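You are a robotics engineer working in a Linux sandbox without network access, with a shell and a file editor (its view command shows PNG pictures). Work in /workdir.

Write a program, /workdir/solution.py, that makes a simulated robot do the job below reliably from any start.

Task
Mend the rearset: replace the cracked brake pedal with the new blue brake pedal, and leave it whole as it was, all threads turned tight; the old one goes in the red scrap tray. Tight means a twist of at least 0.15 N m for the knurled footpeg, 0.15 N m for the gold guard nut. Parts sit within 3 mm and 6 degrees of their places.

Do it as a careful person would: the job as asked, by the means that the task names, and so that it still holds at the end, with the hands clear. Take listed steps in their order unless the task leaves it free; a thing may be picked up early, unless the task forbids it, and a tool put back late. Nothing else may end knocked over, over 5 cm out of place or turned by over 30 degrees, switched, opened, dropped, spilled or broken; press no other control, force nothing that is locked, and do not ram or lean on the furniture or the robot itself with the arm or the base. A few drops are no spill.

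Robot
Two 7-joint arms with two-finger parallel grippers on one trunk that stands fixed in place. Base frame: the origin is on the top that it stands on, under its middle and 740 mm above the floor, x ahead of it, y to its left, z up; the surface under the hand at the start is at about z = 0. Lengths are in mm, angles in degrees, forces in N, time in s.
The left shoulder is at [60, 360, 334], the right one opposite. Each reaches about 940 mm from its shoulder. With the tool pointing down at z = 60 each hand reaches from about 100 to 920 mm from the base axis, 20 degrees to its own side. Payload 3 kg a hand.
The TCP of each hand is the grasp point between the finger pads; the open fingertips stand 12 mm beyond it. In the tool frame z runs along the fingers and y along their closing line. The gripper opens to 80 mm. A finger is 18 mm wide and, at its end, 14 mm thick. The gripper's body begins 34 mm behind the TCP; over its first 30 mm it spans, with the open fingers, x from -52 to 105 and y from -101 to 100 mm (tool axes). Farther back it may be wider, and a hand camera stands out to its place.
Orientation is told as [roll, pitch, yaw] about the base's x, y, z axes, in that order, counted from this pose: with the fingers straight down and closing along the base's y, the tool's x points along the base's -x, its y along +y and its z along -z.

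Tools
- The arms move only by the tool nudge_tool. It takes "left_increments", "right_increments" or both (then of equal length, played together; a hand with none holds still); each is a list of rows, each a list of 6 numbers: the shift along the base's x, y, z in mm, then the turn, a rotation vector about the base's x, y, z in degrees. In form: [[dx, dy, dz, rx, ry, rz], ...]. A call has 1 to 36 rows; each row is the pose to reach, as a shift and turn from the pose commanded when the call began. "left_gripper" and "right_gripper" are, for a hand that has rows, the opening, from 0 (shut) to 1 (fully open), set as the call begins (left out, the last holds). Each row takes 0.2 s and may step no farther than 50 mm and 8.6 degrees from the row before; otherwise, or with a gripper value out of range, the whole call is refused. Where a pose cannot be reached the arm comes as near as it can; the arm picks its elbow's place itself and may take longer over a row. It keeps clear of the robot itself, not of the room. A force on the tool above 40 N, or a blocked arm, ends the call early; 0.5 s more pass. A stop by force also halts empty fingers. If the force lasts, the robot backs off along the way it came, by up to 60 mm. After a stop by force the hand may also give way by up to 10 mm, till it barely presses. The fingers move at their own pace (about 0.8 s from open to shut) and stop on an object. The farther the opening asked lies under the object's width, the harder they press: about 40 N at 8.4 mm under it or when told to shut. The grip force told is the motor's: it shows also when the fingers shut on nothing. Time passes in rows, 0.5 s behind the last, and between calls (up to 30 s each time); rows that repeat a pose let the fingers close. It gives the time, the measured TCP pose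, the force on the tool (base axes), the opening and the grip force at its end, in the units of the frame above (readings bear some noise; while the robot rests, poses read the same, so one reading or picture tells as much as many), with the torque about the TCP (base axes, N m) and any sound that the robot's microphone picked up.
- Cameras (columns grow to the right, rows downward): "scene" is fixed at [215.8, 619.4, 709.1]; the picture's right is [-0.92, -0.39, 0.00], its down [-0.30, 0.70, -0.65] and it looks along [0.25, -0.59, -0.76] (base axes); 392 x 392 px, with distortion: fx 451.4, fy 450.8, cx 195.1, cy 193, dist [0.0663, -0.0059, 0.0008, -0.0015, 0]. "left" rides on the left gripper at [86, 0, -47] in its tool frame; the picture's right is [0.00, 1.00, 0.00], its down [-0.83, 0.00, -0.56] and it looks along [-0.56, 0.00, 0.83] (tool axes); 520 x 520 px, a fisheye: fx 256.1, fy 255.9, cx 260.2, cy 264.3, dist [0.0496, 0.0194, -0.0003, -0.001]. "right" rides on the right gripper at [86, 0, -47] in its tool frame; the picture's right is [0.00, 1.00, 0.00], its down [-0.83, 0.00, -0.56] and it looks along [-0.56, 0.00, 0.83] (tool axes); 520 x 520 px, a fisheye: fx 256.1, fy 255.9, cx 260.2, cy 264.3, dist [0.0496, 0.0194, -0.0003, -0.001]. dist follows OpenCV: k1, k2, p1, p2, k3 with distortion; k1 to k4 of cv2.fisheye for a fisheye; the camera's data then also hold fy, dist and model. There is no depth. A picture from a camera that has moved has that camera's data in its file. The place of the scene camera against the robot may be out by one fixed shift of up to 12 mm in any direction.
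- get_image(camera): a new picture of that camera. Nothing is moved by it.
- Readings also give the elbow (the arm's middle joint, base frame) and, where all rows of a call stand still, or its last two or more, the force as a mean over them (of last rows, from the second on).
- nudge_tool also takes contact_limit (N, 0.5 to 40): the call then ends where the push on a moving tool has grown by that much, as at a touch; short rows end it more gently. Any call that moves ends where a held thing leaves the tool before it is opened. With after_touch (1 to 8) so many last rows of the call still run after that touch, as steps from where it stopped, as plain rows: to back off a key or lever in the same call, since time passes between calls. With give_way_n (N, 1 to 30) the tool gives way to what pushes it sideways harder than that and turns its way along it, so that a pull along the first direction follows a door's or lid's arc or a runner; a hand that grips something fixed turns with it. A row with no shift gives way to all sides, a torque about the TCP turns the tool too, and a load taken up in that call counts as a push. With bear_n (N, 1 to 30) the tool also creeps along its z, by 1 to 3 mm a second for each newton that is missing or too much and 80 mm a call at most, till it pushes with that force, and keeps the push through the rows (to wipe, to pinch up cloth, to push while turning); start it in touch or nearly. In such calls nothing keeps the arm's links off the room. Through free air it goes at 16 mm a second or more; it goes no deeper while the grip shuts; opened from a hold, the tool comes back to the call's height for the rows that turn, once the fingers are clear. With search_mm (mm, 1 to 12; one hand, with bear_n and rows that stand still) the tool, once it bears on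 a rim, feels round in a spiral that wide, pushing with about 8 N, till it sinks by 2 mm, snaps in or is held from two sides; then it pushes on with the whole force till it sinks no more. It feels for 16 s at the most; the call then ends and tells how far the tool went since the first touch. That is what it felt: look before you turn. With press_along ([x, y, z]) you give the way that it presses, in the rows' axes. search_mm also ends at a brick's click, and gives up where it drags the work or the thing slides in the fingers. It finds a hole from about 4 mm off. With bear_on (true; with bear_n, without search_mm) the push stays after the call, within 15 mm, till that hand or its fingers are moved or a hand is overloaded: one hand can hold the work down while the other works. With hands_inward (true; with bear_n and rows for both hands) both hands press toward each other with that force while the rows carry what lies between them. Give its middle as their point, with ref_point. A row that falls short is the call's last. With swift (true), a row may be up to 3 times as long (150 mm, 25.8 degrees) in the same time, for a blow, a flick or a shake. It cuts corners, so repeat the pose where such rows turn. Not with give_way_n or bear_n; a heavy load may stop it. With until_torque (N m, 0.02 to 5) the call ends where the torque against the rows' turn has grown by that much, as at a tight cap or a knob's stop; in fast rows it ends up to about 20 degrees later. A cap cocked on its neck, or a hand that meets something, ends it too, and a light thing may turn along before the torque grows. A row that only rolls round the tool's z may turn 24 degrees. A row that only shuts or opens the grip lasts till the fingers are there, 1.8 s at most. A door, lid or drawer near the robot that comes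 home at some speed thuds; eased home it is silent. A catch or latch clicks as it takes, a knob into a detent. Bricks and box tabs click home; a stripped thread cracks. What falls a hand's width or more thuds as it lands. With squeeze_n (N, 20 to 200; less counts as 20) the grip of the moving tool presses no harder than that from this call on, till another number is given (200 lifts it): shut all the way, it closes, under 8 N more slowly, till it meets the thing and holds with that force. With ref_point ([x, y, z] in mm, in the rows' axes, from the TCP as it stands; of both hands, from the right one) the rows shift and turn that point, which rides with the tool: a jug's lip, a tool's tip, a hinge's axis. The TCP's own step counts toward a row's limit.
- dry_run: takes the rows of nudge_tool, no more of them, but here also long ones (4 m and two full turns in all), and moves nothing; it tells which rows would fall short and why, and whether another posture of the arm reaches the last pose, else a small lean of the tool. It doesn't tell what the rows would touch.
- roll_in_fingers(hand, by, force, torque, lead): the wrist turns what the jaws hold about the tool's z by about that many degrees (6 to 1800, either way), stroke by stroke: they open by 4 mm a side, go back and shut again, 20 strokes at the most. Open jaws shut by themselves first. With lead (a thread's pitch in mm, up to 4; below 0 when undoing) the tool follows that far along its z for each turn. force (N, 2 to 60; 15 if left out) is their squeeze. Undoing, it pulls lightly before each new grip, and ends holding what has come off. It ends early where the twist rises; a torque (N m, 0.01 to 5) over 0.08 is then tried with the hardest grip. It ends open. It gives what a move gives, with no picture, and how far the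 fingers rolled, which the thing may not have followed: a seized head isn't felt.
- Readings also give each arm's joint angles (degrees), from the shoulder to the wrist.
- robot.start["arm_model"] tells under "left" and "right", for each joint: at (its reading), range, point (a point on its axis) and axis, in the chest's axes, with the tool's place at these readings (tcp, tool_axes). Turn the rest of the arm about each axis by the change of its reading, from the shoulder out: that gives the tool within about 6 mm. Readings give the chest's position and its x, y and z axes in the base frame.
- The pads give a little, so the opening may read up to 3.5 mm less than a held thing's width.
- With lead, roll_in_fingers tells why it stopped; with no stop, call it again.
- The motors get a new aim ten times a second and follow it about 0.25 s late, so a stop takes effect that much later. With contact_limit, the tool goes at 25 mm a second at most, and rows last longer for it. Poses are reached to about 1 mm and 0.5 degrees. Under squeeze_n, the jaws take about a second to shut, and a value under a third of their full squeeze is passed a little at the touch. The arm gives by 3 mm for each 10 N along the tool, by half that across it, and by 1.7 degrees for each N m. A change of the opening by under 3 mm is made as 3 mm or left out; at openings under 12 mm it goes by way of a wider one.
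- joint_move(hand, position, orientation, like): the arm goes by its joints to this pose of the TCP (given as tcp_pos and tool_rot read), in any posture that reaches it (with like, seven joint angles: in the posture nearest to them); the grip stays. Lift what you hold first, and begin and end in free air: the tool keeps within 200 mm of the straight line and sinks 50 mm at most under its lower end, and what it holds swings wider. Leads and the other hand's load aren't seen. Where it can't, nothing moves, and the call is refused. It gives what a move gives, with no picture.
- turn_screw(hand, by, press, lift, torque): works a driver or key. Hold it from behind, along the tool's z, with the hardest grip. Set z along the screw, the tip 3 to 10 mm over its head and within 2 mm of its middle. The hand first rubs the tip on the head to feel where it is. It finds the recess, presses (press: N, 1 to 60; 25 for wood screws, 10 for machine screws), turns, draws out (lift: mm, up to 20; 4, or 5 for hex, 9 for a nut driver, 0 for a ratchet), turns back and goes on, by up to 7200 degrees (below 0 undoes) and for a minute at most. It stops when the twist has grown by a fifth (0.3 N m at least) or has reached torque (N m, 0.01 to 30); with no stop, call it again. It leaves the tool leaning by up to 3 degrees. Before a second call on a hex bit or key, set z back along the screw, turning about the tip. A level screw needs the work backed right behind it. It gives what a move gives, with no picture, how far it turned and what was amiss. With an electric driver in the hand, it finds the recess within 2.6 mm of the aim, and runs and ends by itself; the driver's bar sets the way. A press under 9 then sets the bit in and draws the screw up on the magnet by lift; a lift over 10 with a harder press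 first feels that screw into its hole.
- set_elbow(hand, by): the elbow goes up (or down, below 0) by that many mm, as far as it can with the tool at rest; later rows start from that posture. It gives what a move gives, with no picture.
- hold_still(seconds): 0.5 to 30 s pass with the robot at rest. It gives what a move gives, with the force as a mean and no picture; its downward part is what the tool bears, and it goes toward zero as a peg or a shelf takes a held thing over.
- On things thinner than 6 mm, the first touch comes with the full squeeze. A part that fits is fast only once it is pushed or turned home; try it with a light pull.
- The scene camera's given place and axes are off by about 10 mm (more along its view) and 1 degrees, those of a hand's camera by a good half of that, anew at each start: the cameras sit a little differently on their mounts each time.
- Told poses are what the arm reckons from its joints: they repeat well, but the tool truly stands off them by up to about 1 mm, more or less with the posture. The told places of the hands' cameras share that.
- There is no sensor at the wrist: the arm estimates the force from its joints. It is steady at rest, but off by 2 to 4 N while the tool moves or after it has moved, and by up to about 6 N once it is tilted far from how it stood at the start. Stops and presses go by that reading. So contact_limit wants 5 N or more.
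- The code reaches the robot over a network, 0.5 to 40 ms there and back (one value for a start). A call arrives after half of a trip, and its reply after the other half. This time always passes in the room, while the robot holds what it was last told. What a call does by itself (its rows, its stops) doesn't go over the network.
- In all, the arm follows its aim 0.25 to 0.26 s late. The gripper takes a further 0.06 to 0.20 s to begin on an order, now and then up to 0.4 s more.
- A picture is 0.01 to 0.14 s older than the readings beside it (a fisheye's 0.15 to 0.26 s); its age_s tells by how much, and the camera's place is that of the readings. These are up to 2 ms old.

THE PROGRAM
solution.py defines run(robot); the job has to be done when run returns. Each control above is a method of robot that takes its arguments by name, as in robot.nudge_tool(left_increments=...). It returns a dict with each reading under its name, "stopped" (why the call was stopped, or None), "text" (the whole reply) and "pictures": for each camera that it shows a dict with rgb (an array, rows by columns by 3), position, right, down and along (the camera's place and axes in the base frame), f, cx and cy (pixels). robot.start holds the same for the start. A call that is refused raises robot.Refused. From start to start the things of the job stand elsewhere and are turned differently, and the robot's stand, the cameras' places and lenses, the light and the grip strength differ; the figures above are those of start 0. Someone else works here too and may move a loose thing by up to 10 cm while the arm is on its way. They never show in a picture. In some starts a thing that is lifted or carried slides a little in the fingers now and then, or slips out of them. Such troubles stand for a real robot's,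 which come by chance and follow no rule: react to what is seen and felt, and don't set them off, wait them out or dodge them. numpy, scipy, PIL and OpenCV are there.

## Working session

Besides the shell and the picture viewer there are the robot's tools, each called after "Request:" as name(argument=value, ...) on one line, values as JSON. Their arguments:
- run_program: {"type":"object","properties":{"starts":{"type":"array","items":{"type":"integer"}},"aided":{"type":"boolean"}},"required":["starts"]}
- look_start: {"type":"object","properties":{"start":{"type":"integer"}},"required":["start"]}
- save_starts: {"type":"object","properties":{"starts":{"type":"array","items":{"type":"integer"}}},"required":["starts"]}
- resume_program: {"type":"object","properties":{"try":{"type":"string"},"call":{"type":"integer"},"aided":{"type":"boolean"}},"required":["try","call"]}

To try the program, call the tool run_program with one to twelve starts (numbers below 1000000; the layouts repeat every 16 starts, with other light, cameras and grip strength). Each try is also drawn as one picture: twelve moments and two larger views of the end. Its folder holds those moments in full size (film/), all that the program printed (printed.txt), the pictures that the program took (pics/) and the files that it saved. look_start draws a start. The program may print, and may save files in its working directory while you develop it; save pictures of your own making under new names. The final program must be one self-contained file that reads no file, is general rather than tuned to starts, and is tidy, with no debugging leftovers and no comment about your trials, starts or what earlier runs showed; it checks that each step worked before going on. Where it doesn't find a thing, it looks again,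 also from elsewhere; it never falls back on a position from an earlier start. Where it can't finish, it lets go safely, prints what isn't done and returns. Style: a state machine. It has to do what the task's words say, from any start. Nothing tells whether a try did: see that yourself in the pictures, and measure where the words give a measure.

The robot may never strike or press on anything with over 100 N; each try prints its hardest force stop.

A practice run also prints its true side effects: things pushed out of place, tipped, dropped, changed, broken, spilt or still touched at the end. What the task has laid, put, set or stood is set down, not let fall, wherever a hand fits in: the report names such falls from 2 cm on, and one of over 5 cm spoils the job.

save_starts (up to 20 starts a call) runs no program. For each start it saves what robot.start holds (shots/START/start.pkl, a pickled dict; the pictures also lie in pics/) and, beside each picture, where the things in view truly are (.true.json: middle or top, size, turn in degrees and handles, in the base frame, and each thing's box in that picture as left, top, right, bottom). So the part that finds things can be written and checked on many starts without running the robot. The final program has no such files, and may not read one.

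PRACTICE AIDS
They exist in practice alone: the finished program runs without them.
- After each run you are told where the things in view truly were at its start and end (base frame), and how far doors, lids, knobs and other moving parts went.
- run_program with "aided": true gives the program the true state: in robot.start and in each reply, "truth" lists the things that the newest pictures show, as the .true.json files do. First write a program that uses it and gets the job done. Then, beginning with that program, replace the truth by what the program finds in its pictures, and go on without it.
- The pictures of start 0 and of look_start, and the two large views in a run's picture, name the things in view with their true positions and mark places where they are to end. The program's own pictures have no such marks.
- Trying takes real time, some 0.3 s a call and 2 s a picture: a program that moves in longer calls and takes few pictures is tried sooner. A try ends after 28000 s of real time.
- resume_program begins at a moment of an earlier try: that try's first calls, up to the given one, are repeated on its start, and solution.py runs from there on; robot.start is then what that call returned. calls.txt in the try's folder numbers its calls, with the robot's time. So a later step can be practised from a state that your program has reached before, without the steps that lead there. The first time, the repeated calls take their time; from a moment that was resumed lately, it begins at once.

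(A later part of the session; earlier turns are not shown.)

```bash
cd /workdir && sed -n 1,345p src/f_job.py
```

```text
# ---------------------------------------------------------------------------- the job

class State(enum.Enum):
    SURVEY = enum.auto()
    PLAN = enum.auto()
    SIGHT = enum.auto()
    GRASP = enum.auto()
    UNSCREW = enum.auto()
    LIFT = enum.auto()
    CARRY = enum.auto()
    LAY = enum.auto()
    MOUNT = enum.auto()
    TIGHTEN = enum.auto()
    RELEASE = enum.auto()
    VERIFY = enum.auto()
    INSPECT = enum.auto()
    SEARCH = enum.auto()
    SHOVE = enum.auto()
    RECOVER = enum.auto()
    GIVE_UP = enum.auto()
    DONE = enum.auto()


class Job:
    """The state machine. Each state is a method of the same name that returns the next state.

    An errand is a part and the place that it has to get to. PLAN starts each one; SEARCH and
    RECOVER lead back to PLAN after a mishap.
    """
    ATTEMPTS = 60

    def __init__(self, robot):
        self.mishaps = Trouble, robot.Refused
        self.arms = [Arm(robot, "right"), Arm(robot, "left")]
        self.footpeg = Footpeg("footpeg", Pose.at(z=47))
        self.nuts = [Nut(f"guard nut {i + 1}", Pose.at(x, y, 59)) for i, (x, y) in enumerate(STUDS)]
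        self.old, self.new = Pedal("cracked pedal", "rust"), Pedal("blue pedal", "blue")
        kept = [self.footpeg, *self.nuts, Guard("heel guard", Pose.at(-64, 3, 54))]
        self.parts = kept + [self.old, self.new]
        self.errands = ([(part, "table") for part in kept] + [(self.old, "tray"), (self.new, "jig")]
                        + [(part, "jig") for part in reversed(kept)])
        self.jig = self.tray = self.bench = None
        self.arm = self.part = self.grip = self.goal = self.bound_for = None
        self.target, self.aside = Pose.at(), False
        self.attempts, self.failures, self.shoved, self.shifted = 0, [], [], set()

    def run(self):
        state = State.SURVEY
        while state is not State.DONE:
            if state in (State.PLAN, State.RECOVER):
                self.attempts += 1
                state = state if self.attempts <= self.ATTEMPTS else State.GIVE_UP
            try:
                state = getattr(self, state.name.lower())()
            except self.mishaps as trouble:
                print(f"{state.name.lower()}: {trouble}")
                state = State.RECOVER

    # ------------------------------------------------------------------------ getting about

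    def lying_parts(self, without=None):
        return [part for part in self.parts if part is not without and part.place not in ("hand", "lost")]

    def loose_parts(self, without):
        return [part for part in self.lying_parts(without) if part.place in ("table", "astray")]

    def bodies(self, without=None):
        return ([(ROBOT_BODY, Pose.at()), (JIG_BODY + WALL, self.jig), (TRAY_BODY, self.tray)]
                + [(part.body, part.pose) for part in self.lying_parts(without)])

    def take_arm(self, arm):
        for other in self.arms:
            if other is not arm:
                other.rest()
        self.arm = arm
        arm.get_ready()

    def hand_points(self, pose):
        """The underside of the working hand at pose and of its load, with room for a lost part to stand below."""
        points = [self.arm.palm_points(pose), finger_points(self.arm.opening)]
        points += [self.grip.hand.inverse()(part.corners) for part in self.parts if part.place == "hand"]
        return pose.shifted(z=-sum(part.height for part in self.parts if part.place == "lost"))(np.vstack(points))

    def travel(self, pose):
        """Up to the least height that clears all on the way, across, and down to pose.

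        The hand turns as it goes, or at the start, at the end or in mid-table, or it goes round
        by the robot's side of what stands in the way, whichever lets it stay lowest.
        """
        self.bench.set(self.bodies())
        arm, self.target = self.arm, pose
        start, end = arm.here, arm.aim(pose)
        stations = [[arm.aim(arm.within_reach(Pose.at(*point[:3], yaw=yaw))) for yaw in (start[5], end[5])]
                    for point in (start, end, (260, 0, 0), (340, 0, 0))]
        stations += [[arm.aim(arm.within_reach(Pose.at(*start + share * (end - start)).shifted(-back)))]
                     for share in (0.1, 0.3, 0.5, 0.7, 0.9) for back in (50, 100)]
        options = []
        for way in ([end], *([*detour, end] for detour in stations)):
            aims = [start, *arm.through(way, 15)]
            hands = [(aim[2], self.hand_points(Pose.at(*aim))) for aim in aims]
            strained = sum(arm.hindrance(aim) for aim in aims)
            tight, roomy = (np.array([z + self.bench.rise_needed(points, level) for z, points in hands]) for level in (0, 1))
            hemmed_in = roomy > arm.HIGH
            roomy = np.where(hemmed_in, tight, roomy)
            height = max(min(roomy.max(), tight.max() + 60) + 10 + 10 * min(4, len(self.failures)), start[2], end[2])
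            if (tight < [arm.ceiling(aim) for aim in aims]).all():
                options.append((max(height, roomy.max()) + 10 * (len(way) + strained) + 40 * hemmed_in.sum(),
                                [np.r_[aim[:2], height, aim[3:]] for aim in [start, *way]] + [end]))
        if not options:
            raise OutOfReach("there is no clear way")
        for aim in min(options, key=first)[1]:
            if np.linalg.norm(arm.capped(aim) - arm.here) > 2:
                arm.go(aim)

    def withdraw(self):
        """Lets go, and lifts the open fingers clear."""
        arm = self.arm
        if arm.opening < self.grip.width + 8:
            arm.jaws(self.grip.width + JAW_ROOM)
        arm.go(arm.at_height(arm.here[2] + 45), step=15)
        arm.untangle()

    def holding(self):
        return abs(self.arm.opening - self.grip.width) < 3.5

    def check_hold(self):
        if not self.holding():
            raise Trouble(f"the {self.part.name} has left the fingers")

    def stroke_start(self, rise, way):
        """The hand's pose for the next stroke, when the part stands this far up its thread."""
        part = self.part
        height = part.grips[0].hand.p[2] + np.clip(rise, part.hover, part.thread)
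        return self.arm.stroke_start(self.seat(part, self.arm)([0, 0, height]), way)

    def turn(self, way, rise, most, **options):
        """Works the thread stroke by stroke, for so many turns at most. Returns what stopped it, and the turns made."""
        arm, part, turns = self.arm, self.part, 0
        for stroke in range(math.ceil(most * 360 / arm.STROKE)):
            if stroke or not self.holding():
                arm.wind_back(self.stroke_start(rise - way * turns * part.pitch, way))
            stop, turned = arm.roll(way * min(arm.STROKE, most * 360), part.pitch, **options)
            turns += turned
            if "nothing" in stop:
                part.place = "lost"
            if stop:
                return stop, turns
        return "", turns

    # ------------------------------------------------------------------------ planning

    def leave_unfinished(self):
        """Notes that the part is on the jig, but due to be taken off again."""
        self.part.place, self.part.pose = "jig", self.seat(self.part, self.arm)
        self.put_straight(self.part)

    def put_straight(self, part):
        """Makes it the next errand to stand part on free table."""
        part.place = "astray" if part.place == "table" else part.place
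        if self.errands[:1] != [(part, "table")]:
            self.errands.insert(0, (part, "table"))
        return State.PLAN

    @staticmethod
    def seat(part, arm):
        return arm.jig * part.seat

    def failures_near(self, pose):
        return [(arm, hand) for arm, hand in self.failures if np.linalg.norm(hand.p[:2] - pose.p[:2]) < 50]

    def limits(self):
        """The costs up to which a hold is roomy, tight, or a last resort; each shove that hasn't helped adds to the last."""
        return 320, 640, 1000 + 300 * len(self.shoved)

    def ease(self, part, place, arm, grip, hand):
        """The cost of holding part at place with the hand at this pose; infinite where that can't be."""
        cost = sum(300 * ramp(np.linalg.norm(pose.R - hand.R), 1, 0) for other, pose in self.failures_near(hand) if other is arm)
        if part.pitch and place == "jig":
            hand = arm.twisted(hand.p, 0)
            cost += 4 * max(0, 420 - arm.polar(hand.p)[0])
        cost += arm.strain(hand)
        slack = 15 if place == "astray" else 0
        if cost == math.inf or self.bench.rise_needed(palm := hand(arm.palm_points(hand))) > slack:
            return math.inf
        if place in ("jig", "tray"):
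            return cost
        return cost + self.bench.squeeze(palm) + self.bench.squeeze(hand(grip.fingers))

    def spots(self, part, stance, near):
        """Costs and poses on bare table for part: near, but out of the way of what is to come."""
        x, y = np.meshgrid(self.bench.XS[::4], self.bench.YS[::4])
        places = np.c_[x.ravel(), y.ravel()]
        reachable = np.all([np.linalg.norm(places - arm.shoulder, axis=1) > arm.KEEP_OFF + 30 for arm in self.arms], axis=0)
        places = places[reachable & (self.bench.room_at(places) > 30) & (places[:, 0] > 150)]
        hurdles = self.bench.grown(self.bench.clutter, 80)[self.bench.cells(np.linspace(near[:2], places, 12))]
        cost = np.linalg.norm(places - near[:2], axis=1) + 2 * np.maximum(0, hurdles.max(0) - 80)
        if stance.tilt > 30:
            cost += 10 * np.maximum(0, 120 - self.bench.room_at(places))
        busy = [(np.zeros(2), 230), (self.jig([-20, 30, 0]), 1.4 * part.gap), *((arm.shoulder, 300) for arm in self.arms)]
        busy += [(self.tray([0, y, 0]), part.gap) for y in (-40, 40)]
        busy += [(point, max(part.gap, other.gap)) for other in self.loose_parts(part) for point in other.handles()]
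        for point, gap in busy:
            short = np.maximum(0, gap - np.linalg.norm(places - point[:2], axis=1))
            cost += short * (3 + short / 15)
        stances = headings(stance.shifted(*-stance(part.grips[0].hand.p)[:2]), 15)
        room = np.array([self.bench.room_at(places[:, None] + turned(part.corners[::2])[:, :2]).min(1) for turned in stances])
        cost = cost + np.where(room > 22, 0, 1500 - 40 * room)
        return [(cost[i, j], stances[i].shifted(*places[j])) for i, j in np.argwhere(room > 9)]

    def goals(self, part, place, arm, grip, hand):
        if place == "table":
            return self.spots(part, grip.stance, hand.p)
        if place == "tray":
            stances = [stance.shifted(*-stance(part.middle)[:2]) for stance in (grip.stance, part.resting(grip.hand.inverse()))]
            return [(abs(x) + 4 * stance(part.middle)[2], self.tray * Pose.at(x, 0, TRAY_FLOOR, yaw=yaw - stance.yaw) * stance)
                    for x in (0, -15, 15) for yaw in (90, -90) for stance in stances]
        seat = self.seat(part, arm)
        return [(0, Pose.at(*seat.p, yaw=arm.stroke_start(seat.p, 1).yaw - grip.hand.yaw) if part.pitch else seat)]

    def goal_for(self, part, place, arm, grip, hand, onward=None, limit=math.inf):
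        """The cost and the pose at place to which this hold best brings part.

        For a stopover, onward is the place that has to be open from there, by a hold well within the limit.
        """
        best = math.inf, None
        for cost, goal in sorted(self.goals(part, place, arm, grip, hand), key=first):
            if cost >= best[0]:
                break
            end = goal * grip.hand
            ease = self.ease(part, place, arm, grip, end)
            cost += ease + 0.15 * abs(arm.twist(end) - arm.twist(hand))
            if cost < best[0] and (not onward or (ease < limit and self.hold_for(part, goal, "table", onward, limit / 2))):
                best = cost, goal
        return best

    def hold_for(self, part, pose, origin, place, limit, stopover=False):
        """The arm and grip that best bring part from pose to place, or to a stopover on its way; None if none can."""
        grips, spare_grips = part.grips_at(pose)
        if stopover or (place == "tray" and origin != "jig"):
            grips = grips + spare_grips
        holds = []
        for arm, grip in itertools.product(self.arms, [grip for grip in grips if grip.cost < limit]):
            hand = pose * grip.hand
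            change = 0.1 * abs(wrap(hand.yaw - arm.here[5])) if arm is self.arm else 60
            holds.append((self.ease(part, origin, arm, grip, hand) + grip.cost + change, arm, grip, hand))
        place, onward = ("table", place) if stopover else (place, None)
        least, best = math.inf, None
        for cost, arm, grip, hand in sorted(holds, key=first)[:48]:
            if cost >= min(limit, least) or (best and place == "table"):
                break
            if stopover or origin != place:
                cost += self.goal_for(part, place, arm, grip, hand, onward, limit)[0]
            if cost < least:
                least, best = cost, (arm, grip)
        return best

    def awkwardness(self, part, pose):
        """How hard part is to get at: by what stands round it, by its nearness to the robot and by its easiest grip."""
        point = pose(part.middle)
        nearness = max(0, 220 - point[0], *(300 - arm.apart(point) for arm in self.arms))
        grips = sorted(itertools.chain(*part.grips_at(pose)), key=lambda grip: grip.cost)[:24]
        easiest = min([700] + [self.ease(part, "astray", arm, grip, pose * grip.hand) for arm in self.arms for grip in grips])
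        return 15 * self.bench.crowding(point) + 5 * nearness + easiest

    def shoves(self, part):
        """The ways to push part from behind or to drag it from above: cost, arm, first pose, shift, and whether it drags."""
        corners, tip = part.pose(part.corners), Grip(Pose.at(), -JAW_ROOM)
        core = corners.mean(0)
        for heading in headings(step=20):
            way = heading([1, 0, 0])
            swept = corners + np.arange(10, 130, 10)[:, None, None] * way
            blocked = np.cumsum((self.bench.heights[self.bench.cells(swept)] > swept[..., 2] + 4).mean(1))
            outcome, length = min((self.awkwardness(part, part.pose.shifted(*length * way)) + length
                                   + 500 * blocked[length // 10 - 1], length) for length in (20, 40, 60, 90, 120))
            outcome += sum(200 * ramp(way @ other, 0.7, 1) for place, other in self.shoved if np.linalg.norm(place - core) < 15)
            ahead, across, _ = heading.inverse()(corners - core).T
            behind = core + way * (ahead[np.abs(across) < 15].min(initial=0) - 20)
            starts = ([*behind[:2], part.lowest(part.pose) + 18], False), (core + [0, 0, 22], True)
            for (start, drags), arm, lean in itertools.product(starts, self.arms, LEANS[::2]):
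                for hand in headings(Pose.at(pitch=lean), 20):
                    ends = [hand.shifted(*start + step * way) for step in (0, length + 8)]
                    cost = max(self.ease(part, "astray", arm, tip, pose) for pose in ends)
                    if cost < math.inf:
                        yield outcome + cost + 2 * abs(lean) + 100 * drags, arm, ends[0], (length + 8) * way, drags

    # ------------------------------------------------------------------------ finding

    def look_from(self, pose):
        """A picture from pose, or from as near to it as the hand safely gets."""
        pose = self.arm.within_reach(pose)
        self.bench.set(self.bodies())
        with contextlib.suppress(OutOfReach):
            self.travel(pose.shifted(z=max(0, self.bench.rise_needed(self.hand_points(pose)) + 10)))
        return self.arm.look()

    def look_down_on(self, point):
        return self.look_from(Pose.at(*point[:2], 270, yaw=self.arm.here[5]) * Pose.at(40))

    def overviews(self, arms):
        """Pictures of the whole table from high up, taken as they are asked for; each attempt has its own viewpoints."""
        off = 20 * (self.attempts % 3)
        for arm, (x, y, z, yaw) in itertools.product(arms, ((300, 0, 330, 0), (345, -245, 310, -45), (330, 50, 310, -180))):
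            self.take_arm(arm)
            aim = arm.aim(arm.within_reach(Pose.at(x + off, (y + off) * arm.side, z, yaw=yaw * arm.side)))
            height = max(z, arm.here[2])
            arm.go(arm.at_height(height))
            arm.go(np.r_[aim[:2], height, aim[3:]])
            arm.go(aim)
            yield arm.look()

    def single_out(self, part, view):
        """The view without the other parts, some of which have the same colour."""
        for other in self.lying_parts(without=part):
            view.ignore(other.shape, other.pose)
        return view

    @staticmethod
    def find_anywhere(name, shape, views):
        for view in views:
            pose = find(view, shape, headings(), (290, 0), 420, cell=3.5)
            if pose:
                return pose
        raise Trouble(f"the {name} is not to be seen")

    def find_tray(self):
        arm = self.arm
        self.tray = self.find_anywhere("tray", TRAY, itertools.chain([self.look_down_on(self.tray.p)], self.overviews([arm])))

    def in_tray(self, part, pose):
        corners = self.tray.inverse()(pose(part.corners))
        return (np.abs(corners[:, :2]) < [72, 112]).all() and corners[:, 2].min() < TRAY_FLOOR + 6

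    def locate(self, part, hand):
        """The pose of part, which should stand on the table under hand, from close by; None if it isn't there."""
        view = self.look_from(Pose.at(*hand.p[:2], part.height + 55, yaw=hand.yaw) * Pose.at(45))
        stances = [Pose.at(yaw=part.pose.yaw)] if part.pitch else headings()
        return find(self.single_out(part, view), part.shape, stances, part.pose.p, 35, part.cell)

    def out_of_place(self, parts):
        """Those of the parts that a look at the jig doesn't show in their seats."""
        view = self.look_from(self.arm.twisted(self.jig([0, 10, 180]), 0) * Pose.at(20))
        amiss = []
        for part in parts:
            seat = self.seat(part, self.arm)
            pose, agreement = fit([view], part.shape, seat, LEVEL[:2], reaches=(4, 2, 2))
```

```bash
cd /workdir && sed -n 345,700p src/f_job.py
```

```text
            pose, agreement = fit([view], part.shape, seat, LEVEL[:2], reaches=(4, 2, 2))
            if agreement < 0.15 or np.linalg.norm(pose.p - seat.p) > 3:
                amiss.append(part)
        return amiss

    def clues(self, part):
        """Poses that part may have: where it was last, then what looks most like it in one wide view after another."""
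        def untried(points):
            apart = np.linalg.norm(points[..., None, :] - np.array([pose.p[:2] for pose in tried]), axis=-1)
            return (apart.min(-1) > 40) & self.bench.may_hold_part(points)

        tried = [part.pose]
        yield part.pose
        arms = sorted(self.arms, key=lambda arm: arm is not self.arm)
        for view in itertools.chain([self.look_down_on(part.pose.p)], self.overviews(arms)):
            self.single_out(part, view)
            score, pose = max((match([view], shape, stances, (290, 0), 420, 2.5, untried)
                               for shape, stances in part.rests), key=first)
            if score > 0.3:
                tried.append(pose)
                yield pose

    def examine(self, part, clue):
        """Looks at a clue from two sides. Returns the pose of part, or None."""
        point = clue(part.middle)
        above = Pose.at(*point)
        self.take_arm(min(self.arms, key=lambda arm: np.linalg.norm(arm.within_reach(above).p - point)
                          + 40 * (arm is not self.arm)))
        self.bench.set(self.bodies())
        point[2] = self.bench.padded[-1][self.bench.cells(point)] + part.height + 65
        views = [self.single_out(part, self.look_from(self.arm.twisted(point, twist) * Pose.at(30)))
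                 for twist in sorted((-55, 55), key=lambda twist: abs(twist - self.arm.twist(self.arm.pose)))]
        return recognise(views, part, clue.p, self.bench)

    def place_of(self, part, pose):
        """The old pedal is laid anew even where it has fallen into the tray, unless that keeps failing."""
        off = self.seat(part, self.arm).inverse() * pose
        if (np.linalg.norm(off.p[:2]) < 3 and abs(off.p[2]) < part.thread + 4 and off.tilt < 8
                and (part.pitch or abs(off.yaw) < 6)):
            return "jig"
        if part is self.old and self.in_tray(part, pose) and len(self.failures) > 4:
            return "tray"
        return "table" if pose.tilt < 4 and abs(pose.p[2]) < 2 else "astray"

    # ------------------------------------------------------------------------ states

    def survey(self):
        """Calibrates each hand's camera on the jig, finds the things and maps the table."""
        for arm in self.arms:
            arm.go(arm.at_height(arm.HIGH))
        views = []
        for arm in self.arms:
            arm.mount = Pose.at()
            own = list(self.overviews([arm]))
            _, rough = max((match([view], [PLATE] + FITTED_NUTS, headings(step=5), (260, 0), 260, cell=4)
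                            for view in own), key=first)
            arm.mount, self.jig, _ = calibrate(own, arm.mount, rough)
            for part in self.parts:
                part.pose = self.jig * part.seat
            self.tray = self.find_anywhere("tray", TRAY, own + views)
            self.new.pose, self.new.place = self.find_anywhere("blue pedal", self.new.shape, own + views), "table"
            self.bench = Bench(own + views, self.bodies())
            for twist, ahead in ((-135, 20), (-45, 45), (45, 0), (135, 30))[::arm.side]:
                own.append(self.look_from(arm.twisted(self.jig([-15, 22, 160]), twist) * Pose.at(ahead)))
            arm.mount, arm.jig, agreement = calibrate(own, arm.mount, self.jig)
            if agreement < 0.5:
                raise Trouble(f"the {arm.name} camera's pictures don't fit the jig")
            views += own
        self.jig = self.arm.jig
        self.bench = Bench(views, self.bodies())
        return State.PLAN

    def plan(self):
        """Picks the next errand, and the arm and grip for it: a roomy hold if there is one, by a stopover if need be."""
        while self.errands and self.errands[0][0].place == self.errands[0][1]:
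            self.errands.pop(0)
            self.shoved.clear()
        if not self.errands:
            return State.INSPECT
        part, place = self.errands[0]
        self.part = part
        if part.place == "lost":
            return State.SEARCH
        self.bench.set(self.bodies(without=part))
        crowding = [other for other in self.loose_parts(part) if other.crowds(part) and other not in self.shifted]
        limits = (*self.limits(), math.inf) if part.place == "jig" else self.limits()
        for limit, self.aside in itertools.product(limits, (False, True)):
            if crowding and limit == limits[-1]:
                self.shifted |= {part, crowding[0]}
                return self.put_straight(crowding[0])
            hold = self.hold_for(part, part.pose, part.place, place, limit, self.aside)
            if hold:
                arm, self.grip = hold
                self.take_arm(arm)
                return State.SIGHT
        if part.place == "jig":
            raise Trouble(f"no hand can bring the {part.name} to the {place}")
        return State.SHOVE

    def sight(self):
        """Looks at the loose things of the errand just before they are needed, as they may have been moved."""
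        part, place = self.errands[0]
        if place == "tray":
            self.find_tray()
        if part.place != "table":
            return State.GRASP
        pose = self.locate(part, part.pose * self.grip.hand)
        if not pose:
            return State.SEARCH
        change, part.pose = part.pose.inverse() * pose, pose
        return State.PLAN if np.linalg.norm(change.p) > 8 or abs(change.yaw) > 8 else State.GRASP

    def grasp(self):
        """Shuts the jaws on the part. A shallow hold will do for one that is only to be put straight or set aside."""
        arm, part, grip = self.arm, self.part, self.grip
        threaded = part.pitch and part.place == "jig"
        if part.place == "jig":
            part.pose = self.seat(part, arm)
        hand = self.stroke_start(0, -1) if threaded else part.pose * grip.hand
        arm.jaws(grip.width + (TURNING_ROOM if threaded else JAW_ROOM))
        self.travel(hand.shifted(z=40))
        if arm.tangled():
            arm.untangle()
            self.travel(hand.shifted(z=40))
        touched = arm.lower(hand, 8, 3 if grip.wide else 0, limit=9)
        short, met = arm.here[2] - hand.p[2], part.pose.inverse() * arm.pose
        if touched and short > (8 if self.aside or part.place == "astray" else 4):
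            raise Trouble(f"the fingers met something above the {part.name}")
        arm.jaws(0, gently=grip.wide)
        if not self.holding():
            part.place = "lost"
            raise Trouble(f"the jaws shut to {arm.opening} mm on the {part.name}")
        held = part.settled(grip.hand, met) if part.pose.tilt < 30 else part.pose.inverse() * hand.shifted(z=short)
        self.grip = Grip(held, grip.width, grip.stance)
        return State.UNSCREW if threaded else State.LIFT

    def unscrew(self):
        arm, part = self.arm, self.part
        lead = part.pitch * arm.STROKE / 360
        for rise in np.arange(lead, part.thread + 4 * part.pitch, lead):
            self.check_hold()
            height = arm.here[2] - part.seat.p[2]
            if arm.undo():
                self.grip = Grip(Pose.at(z=height - part.thread + lead / 2), self.grip.width)
                return State.LIFT
            arm.jaws(self.grip.width + TURNING_ROOM)
            arm.wind_back(self.stroke_start(rise, -1))
            arm.jaws(0)
        raise Trouble(f"the {part.name} doesn't come off")

    def lift(self):
        arm, part, start = self.arm, self.part, self.arm.here
        clear = arm.at_height(max(start[2] + 12, self.grip.hand.p[2] + 75 if part.place == "jig" else 0))
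        origin, part.place = part.place, "hand"
        stuck = all(arm.feel(clear, 4, limit=15) for _ in range(2))
        self.check_hold()
        if stuck:
            arm.feel(start, 2, limit=35)
            part.place = origin
            raise Trouble(f"the {part.name} is stuck")
        return State.CARRY

    def carry(self):
        """Brings the part over its place, or over a spot on the table where it is to be set aside."""
        arm, part, place = self.arm, self.part, self.errands[0][1]
        self.bench.set(self.bodies())
        choices = [(place,), *(("table", place, limit) for limit in (*self.limits(), math.inf)), ("table",)]
        for self.bound_for, *onward in choices[self.aside:]:
            _, self.goal = self.goal_for(part, self.bound_for, arm, self.grip, arm.pose, *onward)
            if self.goal:
                break
        else:
            raise Trouble(f"there is no place for the {part.name}")
        above = part.entry + 22 - self.goal.p[2] if self.bound_for == "jig" else 32
        self.travel((self.goal * self.grip.hand).shifted(z=above))
        self.check_hold()
        return State.MOUNT if self.bound_for == "jig" else State.LAY

    def lay(self):
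        """Sets the part down by touch; one that hangs askew in the fingers is pressed flat."""
        arm, part, hand = self.arm, self.part, self.goal * self.grip.hand
        touched = arm.lower(hand, 6, 10) or arm.feel(arm.at_height(0), 1.1)
        if arm.here[2] > hand.p[2] + 3:
            arm.feel(arm.aim(hand), 1.0, limit=10)
        self.check_hold()
        if not touched or (arm.here[2] > hand.p[2] + 12 and not self.aside):
            raise Trouble(f"the {part.name} doesn't come down on the {self.bound_for}")
        return State.RELEASE

    def mount(self):
        """Lowers the part over its studs until it bears on its seat or on its thread.

        A threaded part that stops short has missed its stud or slid down in the fingers; feeling sideways tells which.
        """
        arm, part = self.arm, self.part
        depth = part.entry - self.goal.p[2] - part.thread
        for x, y, yaw in part.probes:
            hand = self.goal * Pose.at(x, y, part.thread, yaw=yaw) * self.grip.hand
            touched = arm.lower(hand, depth + 4, 4)
            if 1.5 < arm.here[2] - hand.p[2] < part.snug:
                arm.feel(arm.at_height(hand.p[2] - 4), 1.0, limit=12)
            self.check_hold()
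            if touched and (arm.here[2] < hand.p[2] + 2.5 or (part.pitch and arm.feel_for_hole())):
                return State.TIGHTEN if part.pitch else State.RELEASE
            if arm.feel(arm.at_height(hand.p[2] + depth + 22), 2, limit=20) and self.holding():
                self.leave_unfinished()
                raise Trouble(f"the {part.name} is caught on its stud")
        raise Trouble(f"the {part.name} doesn't go over its stud")

    def tighten(self):
        """Turns the part home; where the fingers only slip round it there, they back it off and take a new run."""
        part = self.part
        self.leave_unfinished()
        stop, turns = self.turn(1, part.thread, part.thread / part.pitch + 1, torque=part.torque)
        for torque in (part.torque, part.torque - 0.02, part.torque - 0.04):
            stop = stop or self.turn(-1, 0, 0.35)[0] or self.turn(1, 0, 1, torque=torque)[0]
        if "torque asked" not in stop or turns < part.thread / part.pitch - 1.5:
            raise Trouble(f"the {part.name} is not tight after {turns:.1f} turns. {stop}")
        self.errands.pop(0)
        return State.RELEASE

    def release(self):
        part = self.part
        part.place = self.bound_for
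        part.pose = self.seat(part, self.arm) if part.place == "jig" else self.goal
        self.withdraw()
        return State.VERIFY if part is self.new or part.place != "jig" else State.PLAN

    def verify(self):
        """Checks that the part has come to lie where it should."""
        part = self.part
        if part.place == "jig":
            return State.SEARCH if self.out_of_place([part]) else State.PLAN
        if part.place == "tray":
            self.find_tray()
            return State.PLAN if self.in_tray(part, part.pose) else State.SEARCH
        pose = part.pose.tilt < 1 and self.locate(part, Pose.at(*part.pose.p, yaw=self.arm.here[5]))
        if not pose:
            return State.SEARCH
        part.pose = pose
        return State.PLAN

    def inspect(self):
        """A last look at the rearset; then the hands go clear."""
        for part in self.out_of_place([self.new, self.footpeg, *self.nuts]):
            print(f"The {part.name} is not to be seen in its place.")
        self.arm.rest()
        return State.DONE

    def search(self):
        """Finds a part that isn't where it was. One that doesn't stand properly is first put on the table.

        A find at which the hand has failed again and again may be a look-alike, so the search then goes on.
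        """
        part, pose = self.part, None
        part.place = "lost"
        for clue in self.clues(part):
            pose = self.examine(part, clue) or pose
            if pose and len(self.failures_near(pose)) % 3 < 2:
                break
        if not pose:
            raise Trouble(f"the {part.name} is not to be seen")
        part.place = self.place_of(part, pose)
        part.pose = Pose.at(*pose.p[:2], yaw=pose.yaw) if part.place == "table" else pose
        amiss = (part.place == "astray" and part is not self.old) or (part.place == "jig" and part.pitch)
        return self.put_straight(part) if amiss else State.PLAN

    def shove(self):
        """Shifts a part that no grip can get at with the shut fingers."""
        part = self.part
        best = min(self.shoves(part), key=first, default=None)
        if not best:
            self.shoved.append((part.pose.p, np.zeros(3)))
            raise Trouble(f"no hand can get at the {part.name}")
        _, arm, start, shift, drags = best
        self.shoved.append((part.pose(part.corners).mean(0), shift / np.linalg.norm(shift)))
        self.take_arm(arm)
        arm.jaws(0)
        self.travel(start.shifted(z=40))
        touched = arm.lower(start, 8, 12 if drags else 4)
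        if drags:
            arm.drag(shift)
        else:
            arm.go(arm.at_height(arm.here[2] + 3 * touched))
            arm.feel(arm.here + np.r_[shift, 0, 0, 0], 4, limit=10)
        arm.go(arm.at_height(arm.here[2] + 45), step=15)
        part.pose = part.pose.shifted(*0.6 * shift)
        return State.SEARCH

    def recover(self):
        """Sets aside what is still held, so as to take it anew; else gets the hand clear."""
        arm, part = self.arm, self.part
        if not self.grip:
            return State.SURVEY
        if part.place == "hand":
            arm.jaws(0, gently=self.grip.wide)
        if part.place == "hand" and not self.holding():
            below = arm.pose * self.grip.hand.inverse()
            part.place, part.pose = "lost", Pose.at(*below.p[:2], yaw=below.yaw)
        else:
            self.failures.append((arm, self.target))
        if part.place == "hand":
            self.aside = True
            arm.feel(arm.capped(arm.at_height(arm.here[2] + 25)), 4, limit=15)
            arm.untangle()
            return State.CARRY
        with contextlib.suppress(*self.mishaps):
            self.withdraw()
        return State.SEARCH if part.place == "astray" else State.PLAN

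    def give_up(self):
        """Sets down what is held, gets the hands clear and tells what is left to do."""
        if self.part and self.part.place == "hand" and self.holding():
            self.aside = True
            with contextlib.suppress(*self.mishaps):
                self.carry()
            with contextlib.suppress(*self.mishaps):
                self.arm.feel(self.arm.at_height(0), 1.5)
                self.withdraw()
        for arm in self.arms:
            with contextlib.suppress(*self.mishaps):
                arm.jaws(45)
                arm.rest()
        print("Not done:", ", ".join(f"{part.name} to the {place}" for part, place in self.errands) or "the last look")
        return State.DONE


def run(robot):
    Job(robot).run()
```

```bash
cd /workdir && cat dev/mkresume.py dev/h_resume.py dev/h_drop.py dev/spy.py dev/ed.py dev/lg.sh; ls runs | tail -30
```

```text
"""mkresume.py run call: writes dev/h_resume.py that restores the job as of that call."""
import sys,base64,zlib,re
run,n=sys.argv[1],int(sys.argv[2])
exec(open('/workdir/dev/at.py').read())
f,job=at(sys.argv[1],int(sys.argv[2])); M=lambda p:(p.p.tolist(),p.R.tolist())
d=dict(cal=[(M(a.mount),M(a.jig)) for a in job.arms],tray=M(job.tray),parts=[(M(p.pose),p.place) for p in job.parts],clutter=job.bench.clutter.astype(np.uint16).tobytes(),arm=job.arms.index(job.arm))
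k=job.parts.index(job.part); k=k if job.new.place!='jig' or k==5 else 9-k
open('/workdir/dev/h_resume.py','w').write('''
def SETUP(job, spy):
    import base64, zlib
    global LIMIT
    d = _pk.loads(zlib.decompress(base64.b64decode(%r))); spy.t = spy.start.get("time_s", 0); LIMIT = spy.t + %s
    for a, (m, j) in zip(job.arms, d["cal"]): a.mount, a.jig = Pose(m[0], np.array(m[1])), Pose(j[0], np.array(j[1]))
    for p, (m, place) in zip(job.parts, d["parts"]): p.pose, p.place = Pose(m[0], np.array(m[1])), place
    job.jig, job.tray, job.arm = job.arms[1].jig, Pose(d["tray"][0], np.array(d["tray"][1])), job.arms[d["arm"]]
    job.bench = Bench([], job.bodies()); job.bench.clutter = np.frombuffer(d["clutter"], np.uint16).reshape(job.bench.clutter.shape).astype(float)
    job.errands = job.errands[%d:]; job.survey = lambda: State.PLAN
'''%(base64.b64encode(zlib.compress(pickle.dumps(d))),sys.argv[3],k))

def SETUP(job, spy):
    import base64, zlib
    global LIMIT
    d = _pk.loads(zlib.decompress(base64.b64decode(b'eJzt3X2MFOUdB/DfCZZwWKpyd7YNoi3GHNI08Sh/mIB7YOIo1lZ8SRvgglc4kQLCcSCeSE4gSC1HKOXuAC+IlFIKhCIFRIN6oPEtSLQSJVrfqFHbWAuN0Ratob95293ZnX2Z2Xn5zcz3+1MP9ma9Z57PzvM8szu7d3//7o/OJS1Luuo7+01rnt3V1FXP/yh97+u3K40Xz9t6onpsq3L4vLHan1qMLVKnzh59+p760Urqvt5B59114RdK6qb3Nyx9+MmTLdr/4L4Ntz/bPXCCut3zG3rOvKv0TR+y7Jl+q5/Xvz2x/pqHZim7ldT0/jfWftD2trrdf3tOTfmipeUBtRFK4+zFo9QojeP/V//5M2umKGTEbEHfkamXPtn14W/5rvt/9Oru6mrLFkqfeWt6u/uzv23+JX0nJXXa+Da3QG/D4eqae08qf6pRDg8Y9vjET1ZcojQO1Bo1KqsX3to7oeNNJdXc1PTK+I8HKn13v3Hd7u/9arzehub6K9suPzFa3e7DP99ec62Smv+7B1b+vOd87dupu9+/+eHzt81X+ub3NChvnD9b3e6lfQ2bWzK9sH6KuvdK4zVz9T/k98LlC3uubt7Pd33s+3eMvmxYbi8Yt6a3c9QLLZ39F8xvbtfbsqD/315+bl6f0jhv/09aJzw6zqYtF1x664avatW2vPXrmw8OyWuLeuuF5nZ11m+nm5DblnPUtnSeO695/oI28wHauOhFBhn2uHL49h+/zDmW3xhjR5Qnt/zh8lE1UwZYf9oY89b0duU1hvTGLGj+xewW42HSuOhRvQmN16kP1PovAm3LnT8wW/GY8RidfI/ajBH5rfjX399RruurUVKv/mbJkXXf6M7hMW9Nb3d/9rfNv5Roxb3X8CAx7/dK42Xf2ch5KL8Vp86e+m7Tu9crqXmtV9e9c/FnOa0wb01v56YVs3vuUMOHza36EdyYymnF4TMX3zHlzrv5oXrwjweaB7ya+1A1bk1v56AVnf1+OXOG+diY8pA2biqHZ7Xxw3XiP/P6I3Xq9MILvrHpOaVvzwPjhvS+PcHakpR5a3o7y7fTDSjYHy2dA6bNXrhgQcv8rvGNQ86hb1ehnBUVSR3XMKqnBhpD19JNNImm0110Dy2jTuqhR2gn7aen6UV6jd6mj+g0fUn9qwaHvkfRLnjIqjp4iKpSHnXwCLTgIa3gIavgIavgIavgIavgIasKr7DgEUaV8sAZYbAFD2kFD1lVfEaHR9AFD1kFD1mFGV1WwUNWwUNaYQaRVfCQVfCQVfCQVcU9IBJ0YYUlq+Ahq3BVnLSCh6yCh6yS43FR6H0hoYp7BCFyUVVt1QVV38KxpVV4HqbDN6sGVQ2oOhceWgW74lU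NhhhHg+nQr6qq6izmHqOCWPFmFFSDgZpCf8PhKzpD/8FaIF3+etTmKOgGX7PCl5rD5/RvOoW1maX88xjCElYF3eAzVjjNDp/SJ/QPrJVzyh+Pi/jIGMQWZy0KpsHHvP2H9AGdpPfgkVN+eNTyKDWQj4uvWSJbwTR4h+/xV3qTTuBcMq+Ke7gTUcepqqqv+Kg4xQ4ZBd3gdTrO9/gLvYJze5vyw0Mdp87wCPUpHxMnsxRUg2N0lF7i+7yA51psy48zEH2c+oSPjPfY4nha4QV6jp6lI9TH98JzX/blx4pXH6c+4BHqBB8TR9MKT9EheoIO0gE8F1mw/PAwx6nX+ch4iS2eMhT20V7aQ7tpFzwK1ms+eHxsjFPHeIQ6wsfEAUNhB22nbbQVz9UXqdM+eKga+jjVx0fGPrbYzgpbaDNtol68dlKiinu4EdE11HHqII9Qu/iY2EwbaT110zq8llWyvPc4bmio49QOPjI2scVaWk2r8NpiGeW9xzEeqXSN7TxK9fJxsYYepOV4rbesKjKBuPR4geeNg4bGRh6jVtNKWkqL4VFWee9xhGfxvTxS6RqraAV1UDuuhSi7vPY4xGuqXTxv9BoaS2gRtcKj7PLa4wCvcLfxLN7NI5WuMRfXCjkor2d0debYzGuqNTxvdGgaMxPqYddnwXvs5rFqI69wH+RZvJ1HqpmJuZbOm73y2mMXz+TreaxazmuqNppF02Lt4f0+FfZwN4Ps4NGqm2fypTxWzaEWaoqRRxDXanrtoZ6Rr+PRqoMW8tHRHOFrf8O5ftlrj43a8yMreWXVxnPH1Ah5yLh6fJLHHmt47ujkle5instn8Ggl2UNC//vtsUJ7rmoZr63m8uwxWdjeyn8PRSkPpyKLtWdH1LqLt50Uyn5H+f0rXnu0aufjegV1fNTF6D2PXnvMYIXp6fJi/rBrRXz634mHmxmkSTsmsstdP5mP+br04yJTcXTwy+MWmsjbZcppf2UU7FIdcw3vPa4nhbc0y1mPFXZIkoe3K94UjeVt9Sp9j+xRqJzEycN+7C3t4awHRtMo3rah5PblG1T6CJEpkpkXrXvjtcdIGsFbl96+lgbzoz3ZHurxXuOzx3C6pIzth9FQlyJx8dCfOXTq4Xz/h5axvfr/rNEKHn57lNrenL2rjYKHDA+3SYKHlyteeDjx8H9Gh0fyPOIgYvYAPGSUWw+nIwQ87PrebLVUD/eR7ZH7ykBuyfSoJOF7lOpzeR6Fq/KE6VGJhDMP785AvOl1aR6VSxTy8HuF5XfqHLanUhGvJOBRqYe3EvAo38OPni/lkdkjf2d0v1Oph3nv4Ayyy2xzdqLt4W5GD6f3zcq02m6tEw+PQi0Kv+edJi4eatVHpM+Lx88Z3f9E69FfTuAhRUIPPKRI6PFzBvE/cZLQE20P70XCTpI9iGQYZCfqHs5FpMdOpFikeRQWiWb8W2EFm6j2f27i4hGXwENW/JvRETeBh7T4tcJC3AUesuLXjI64CzxkBR6y4tcKC3EXeMgKPKTFnxUv4jZuPEqLIG7jzwoLcRt4yIo/MzriNvCQFXhIix8rXsR94CErfpyBIO7jx4oXcR94yIofKyzEfeAhLd6vsJBKAg9Z8X7Fi1QS71dYSCWBh6x4v8JCKgk8ZAUeQcT+nXVmz2cHHn7ErvcL95k1Xp+BJC2F3lda/udBWeP1GUhy4qbv7T6rzvqeVK9XvEmJ3g9efGIgPCpPnRiPUjNIMuKlh1UEHm7itUfx1QA8SsVbj3I+C7h4W+Ahy6OwSDICD1kJ2iP786zt2wKPoD7Rv5RH8dYkI/CQFXjISvAeble8yQg8ZEWeR6H2JCPBe7hd8SYj8JAVWR7F2pOMmI9I+R768/dxDzxkJQwPdyteeITlYS8CD3gEnzA83K144RGGR+EZBB4SPaq1im/M1wflnxHqHoP5v/CQ4FGjedSyCDwkrLCGaRXvo0NNVDzqueAhx6MBHqJWWPCARxiBh6x48c4oeHgXeMhKOB7OV1hJ8QjnNXTnHlfCQ5THFTQcHoJWWMNpKDwEeVxCtcbz7XFPNDyGJeL1KDXwkJVwPJzO6PCARziJxhkhPGTNIOb6Kv6Jhod+/pEEj2issOq118+LjXLxSZQ8kiASLY/4i0RhxQsPeIQVeMhKFFa8I/gMBB5yPEZqr0fBQ4qH/nptMjyisOLVr2eoh0eIHtltMj0aEiEif4UFD3iEF3keuW0apa149b/Bwx8PJzP6aG3FCw8pHldpK94keUhcYWVaNEabQeAhZcULj7Bn9CR7SFxhwUOWB8FD8AprrHYGYrYv/pHukdLOQOAhxWOccQYCDxke5hlIkjwkn4HAI/wVFjzkeqQS5iH9DGQ0r3cbeMWrty4J11VLnNGr020aqZ191MMjZA/zt64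O166/gocUj6FZrauDR0geGZFM6+rgIcajjpJyRZzMFS884CEl8JAWiTMIPOAhJfCQFYkepki2R1Ii3SNZGvI9khbJHklMWB47i7Yq2R5hiMDDPvCQFZkeukgyAw9ZgYeswENW4CEtYYjs5J9TLEn2oKxnioJygUfp1FnKXxl4OEmd7zalPJBC8UcGHpXHSxl4eJnKxzN4+BV3MvDwM7nHSzk26m2It7F3KFRWH3h4GWcS8PArbhzUyn5fhy4CD3dxK1BnXNEGj0rjXsB+bIKHnnJHEi/6v5jHpMR6+NGzTqrQ6lb9XrI8wpYodbZhd4RMipVI2P0PD3kGpR3MZ0jUK0Tj5BF2r7uX0J9FjJdH2D3v3iHzTLtzD/VnSUzY/e/Nq1DuPOwrzERXwFr5K95yPIq1I5z43a9+9X95HsVESrUrnOMk3Ee1d+WHRxgi8dDQReLuIV2gHJHiey7fI2oGuSJx8Yi2QzGhYnsu1SOuGvCQVpV5VKcrSI/4aqhVaM+HluFRYxQ8/Pewfr6o3Z6rv497KNXSYHgE4GH9/F37PQ9aI8ke+udTNxTd86A1kuyRorHaby0aU2TPg9ZIgkehFdb1pPAem2W/58F/Km9yPW6hidp1KGbZ7XnwSa5HE002nnM0y+4qiaATf49HCuz5DGrhfTULHmF7tNJc3lO9ZHnEW+SRAnu+mNp5L9Uq5BHW/BFvjxcL7PkKWs77uAweAdfpAuPOGlrNe7icj5K5PJNMhofrym9j8e3tPTbSejZZweNWK8/tTfBwUKWvT3TusZV6aS2tpCXURjNpKjyKlNftsNvz7bSJ1tGD1EELaRY1w8NS/v5cuz3fQZupm1bRUlpEc7QZPf/nB7/iDc8j7N+hupN/Wg//1MwKS45HMFcQhnck2u35LtrCM/rqrBVW/D3CHwcLe+zmGX2jZYVl176g46WHjLWAXdk9zvfQtpwVlgSPymcQuQrFPfbmrbCi6iG//8vx2Je3woqKR/T6P7/y93t/3gpLkodukv3u7egbRN9DxmpIkof/K974vL8gqh7J6vlyPQ7knRH645G8x345ld+vB/POCO17xY0Iet+5xxN5Z4Tle1h72/5WGDjzOJR3Rlioz/L7PPfznqDgvHI9nrI5Iyzce+hzryvX42mbFRZ6NriCh6yCh6yCh6zKXWH12ZwRwiO4yvU4YnNGCI/gKtfjCfbIPSOER5Bl9djDR8eunDNCeARZVo9tPFZt4X7PPiOER5Bl9ejVruDt4X/1GX0xj1jwCLKsHmuNK9xX89e1PGKpRwg8gizrjL7SeAfIcv66kj30IwQewZXVY4nxDql2/rqE5/OlXO3wCLCsHm3GOwjn8tc2Xl0tYpcOeARYVo+ZxjtsW/jrTF7rzmGVdj5S4BFUWT2mGu9An8xfp1Izu8ziIwXHR3Bl9bjN+ISGifz1NvpZgeup4eFfWT1uMD7BROGvN+CVvhDK6jHO+ISfsfwVr7yGUdZPqLzK+ASsUXglPKSyelxpfEIcrkwIq6weV2ifoAiPMCvbYzgNxZU7IVe2R6nPe4WH/5XtgSvbwi94yCp4yKrcK6PhEW7BQ1bBQ1rBQ1bBQ1ZlPNTfJoHnS8KujIf6uyZG0Eh4hFoZjwbtufbRdBVe/wixMh5jjNeixpFCN9Kttp9HBg+/K+Nxbfq12p/SbazRTDOpldrhEWhlPG6yXMswjTXm0iLqoJW0htbDI7AyPSblXeuziJbQClpN3bSJttFuOgCPAMr0mJ53LVwHa6yiddRLW2kX7aND9CwdpePw8LVMj+5Bxh+6Ovs1z5/TdQMt/OH/Afq2YnY=')));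 spy.t = spy.start.get("time_s", 0); LIMIT = spy.t + 110
    for a, (m, j) in zip(job.arms, d["cal"]): a.mount, a.jig = Pose(m[0], np.array(m[1])), Pose(j[0], np.array(j[1]))
    for p, (m, place) in zip(job.parts, d["parts"]): p.pose, p.place = Pose(m[0], np.array(m[1])), place
    job.jig, job.tray, job.arm = job.arms[1].jig, Pose(d["tray"][0], np.array(d["tray"][1])), job.arms[d["arm"]]
    job.bench = Bench([], job.bodies()); job.bench.clutter = np.frombuffer(d["clutter"], np.uint16).reshape(job.bench.clutter.shape).astype(float)
    job.errands = job.errands[4:]; job.survey = lambda: State.PLAN
    job.old.place, job.old.pose, job.part, job.grip = "lost", Pose.at(240, 70, yaw=-110), job.old, job.old.grips[0]; job.arms[1].resting = True
LIMIT = 2600
def SETUP(job, spy):
    import random, collections
    rnd = random.Random(int(spy.start["pictures"]["scene"]["rgb"].sum()))
    peg, n1, n2, g, old, new = job.parts
    job.errands = [(peg, "table"), (n1, "table"), (n2, "table"), (g, "table"), (old, "tray"), (new, "jig"), (g, "jig"), (n2, "jig"), (peg, "jig")]
    plan = collections.Counter({(peg, "table"): 1, (n1, "table"): 1, (g, "table"): 1, (old, "tray"): 1, (new, "jig"): 2, (g, "jig"): 2, (n2, "jig"): 1, (peg, "jig"): 1})
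    job.ATTEMPTS = 10000; last = [0, None]
    for arm in job.arms:
        def freely(aims, arm=arm, plain=arm.play_freely):
            key = job.errands and job.errands[0]
            if spy.state == "carry" and plan[key] and not job.aside and job.grip.stance.tilt < 1 and abs(job.grip.hand.tilt) < 5 and (np.linalg.norm(aims[-1][:2] - arm.here[:2]) > 40 or rnd.random() < 0.25):
                plan[key] -= 1; k = rnd.randint(1, len(aims))
                if key[1] == "jig": k = max(k, rnd.randint(1, len(aims)))
                plain(aims[:k])
                arm.play(aims[k - 1:k + 1], **{arm.name + "_gripper": min(1, (job.grip.width + 20) / 80)}); arm.jaws(0)
                spy.log("DROP", job.part.name, "call", spy.n, arm.here.round(), "jig", job.jig.inverse()(arm.here[:3]).round())
                last[:] = job.attempts, job.part; job.failures.clear(); job.shifted.clear()
                raise Trouble("-")
            plain(aims)
        arm.play_freely = freely
    carry, planning = job.carry, job.plan
    def carry2():
        if job.errands[0][1] == "jig" and not plan[job.errands[0]] and job.part.pitch and not job.aside: job.errands[0] = (job.part, "table")
        return carry()
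    def plan2():
        if last[1] and job.attempts > last[0] + 20 and job.part is last[1]:
            spy.log("FAILED", job.part.name); print("FAILED", job.part.name)
            job.errands = [e for e in job.errands if e[0] is not last[1]]; last[1] = None
        return planning()
    job.carry, job.plan, job.inspect = carry2, plan2, lambda: State.DONE


# ---- development wrapper
import pickle as _pk, time as _tm, traceback as _tb
np.set_printoptions(suppress=True, linewidth=220)
def _P(p): return None if p is None else np.r_[p.p, p.angles].round(2).tolist()
class Spy:
    def __init__(s, robot):
        s.robot, s.start, s.Refused = robot, robot.start, robot.Refused
        s.f = open("log.txt", "w", buffering=1); s.n = 0; s.job = None; s.state = ""; s.t = 0; s.meta = []; s.truth = None; s.dry = False
    def log(s, *a): s.f.write(" ".join(map(str, a)) + "\n")
    def true(s):
        j = s.job
        if not (s.truth and j.part): return
        key = {"footpeg": "footpeg", "heel guard": "heel", "cracked pedal": "cracked", "blue pedal": "blue"}.get(j.part.name, "nut")
        for t in s.truth:
            if key in t["name"] and "centre" in t:
                s.log("      T", key, t["centre"], t["yaw"], "tilt", t["tilt"], t["foot_top_z"], "inhand", j.arm.pose.inverse()(t["centre"]).round(1), round(wrap(t["yaw"] - j.arm.here[5]), 1))
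    def __getattr__(s, name):
        def call(**kw):
            try: r = getattr(s.robot, name)(**kw)
            except s.Refused as e:
                s.log("REFUSED", name, e); raise
            s.n += 1; s.t = r.get("time_s", s.t); s.truth = r.get("truth") or s.truth
            if name == "get_image":
                j = s.job; arm = next(a for a in j.arms if a.name == kw["camera"]) if kw["camera"] != "scene" else j.arm
                s.truth = r.get("truth")
                s.meta.append(dict(n=s.n, cam=kw["camera"], state=s.state, part=j.part and j.part.name, here=arm.here, open=arm.opening, mount=_P(arm.mount), jig=_P(arm.jig), grip=_P(j.grip and j.grip.hand), truth=s.truth,
                                   poses={p.name: (_P(p.pose), p.place) for p in j.parts}, pic={k: v for k, v in r["pictures"][kw["camera"]].items() if k != "rgb"}))
                _pk.dump(s.meta, open("meta.pkl", "wb"))
                s.log("  %d PIC %s" % (s.n, kw["camera"]))
                return r
            if name == "dry_run":
                if "fall short" in r["text"] or not s.dry: s.log("  %d dry" % s.n, r["text"][:260])
                s.dry = True; return r
            h = kw.get("hand") or next((k.split("_")[0] for k in kw if k.endswith("_increments")), None)
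            if h:
                rows = kw.get(h + "_increments"); opt = {k.replace(h + "_", ""): (round(v, 2) if isinstance(v, float) else v) for k, v in kw.items() if not k.endswith("_increments") and k != "hand"}
                skip = ("stopped", "text", "time_s", "truth", "pictures", "chest", "left_", "right_", "arm_model")
                ex = {k[:40]: str(v)[:90] for k, v in r.items() if not k.startswith(skip) and "joints allow" not in k and not k.startswith(("head pan", "stops so"))}
                s.log("  %d %.0f %s %s" % (s.n, s.t, h[0].upper(), name[:4]), "%dx%s" % (len(rows), np.round(rows[-1], 1).tolist()) if rows else "", opt or "", "->", r[h + "_tcp_pos"], r[h + "_tool_rot"],
                      "F", r[h + "_force"], "op", r[h + "_opening"], "j", np.round(r[h + "_joint angles"]).astype(int).tolist(), (r["stopped"] or "")[:150], ex or "")
            return r
        return call
def run(robot):
    global print
    import builtins, warnings, collections; warnings.simplefilter("ignore")
    spy = Spy(robot); job = spy.job = Job(spy); t0 = _tm.time(); said = collections.Counter()
    def print(*a): said[" ".join(map(str, a))[-600:] if "Traceback" in str(a) or "Error" in str(a) else " ".join(map(str, a))[:70]] += 1
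    def wrapped(name, method):
        def state():
            if spy.t > LIMIT: print("dev stop"); raise StopIteration
            spy.state = name; c0 = _tm.process_time()
            spy.log(name.upper(), job.part.name if job.part else "", "t=%.0f" % spy.t)
            try: nxt = method()
            except Trouble as e:
                spy.log("TROUBLE", e); spy.true(); raise
            if name == "survey":
                for a in job.arms: spy.log("   cal", a.name, _P(a.mount), _P(a.jig))
            if name in ("plan", "sight", "grasp", "carry", "search", "verify", "unscrew") and job.part:
                spy.log("   =", job.arm.name, job.part.name, job.part.place, "pose", _P(job.part.pose), "grip", _P(job.grip and job.grip.hand), "aside" if job.aside else "", "goal", _P(job.goal), job.bound_for, "cpu %.1f" % (_tm.process_time() - c0))
            if name != 'plan': spy.true()
            DEV(job, spy, name, nxt)
            return nxt
        return state
    for st in State:
        if st is not State.DONE: setattr(job, st.name.lower(), wrapped(st.name.lower(), getattr(job, st.name.lower())))
    try: SETUP(job, spy); job.run()
    except StopIteration: pass
    except Exception:
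        spy.log(_tb.format_exc()); print(_tb.format_exc()[-600:])
    builtins.print(" | ".join(k + (" x%d" % n if n > 1 else "") for k, n in said.items() if k != "carry: -").replace("the ", "")[:900])
LIMIT = 2300
def DEV(job, spy, name, nxt): pass
def SETUP(job, spy): pass
def sub(f,a,b):
    f={'a':'src/a_geometry.py','b':'src/b_things.py','c':'src/c_vision.py','d':'src/d_arm.py','e':'src/e_bench.py','f':'src/f_job.py'}.get(f,f)
    s=open('/workdir/'+f).read(); assert s.count(a)==1,(f,s.count(a),a); open('/workdir/'+f,'w').write(s.replace(a,b))
#!/bin/bash
# compact view of a log on stdin
sed -E -e 's/stopped in row ([0-9]+) \((left|right) hand\): /S\1 /; s/the force on the tool changed by as much as was asked.*/touch/; s/\[|\]|,|\x27//g; s/ nudg//; s/squeeze_n: 200 //; s/contact_limit/cl/; s/-0\.0 /0 /g; s/\.0\b//g; s/ +/ /g' | cut -c1-${1:-230}
049_start103
049_start104
049_start106
049_start108
049_start110
049_start111
050_start112
050_start113
050_start114
050_start115
050_start116
050_start121
050_start123
050_start125
051_start113
051_start116
052_start116
053_start113
054_start113
055_start113
056_start128
056_start129
056_start132
056_start134
056_start136
056_start137
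056_start139
056_start141
057_start134
058_start139
```

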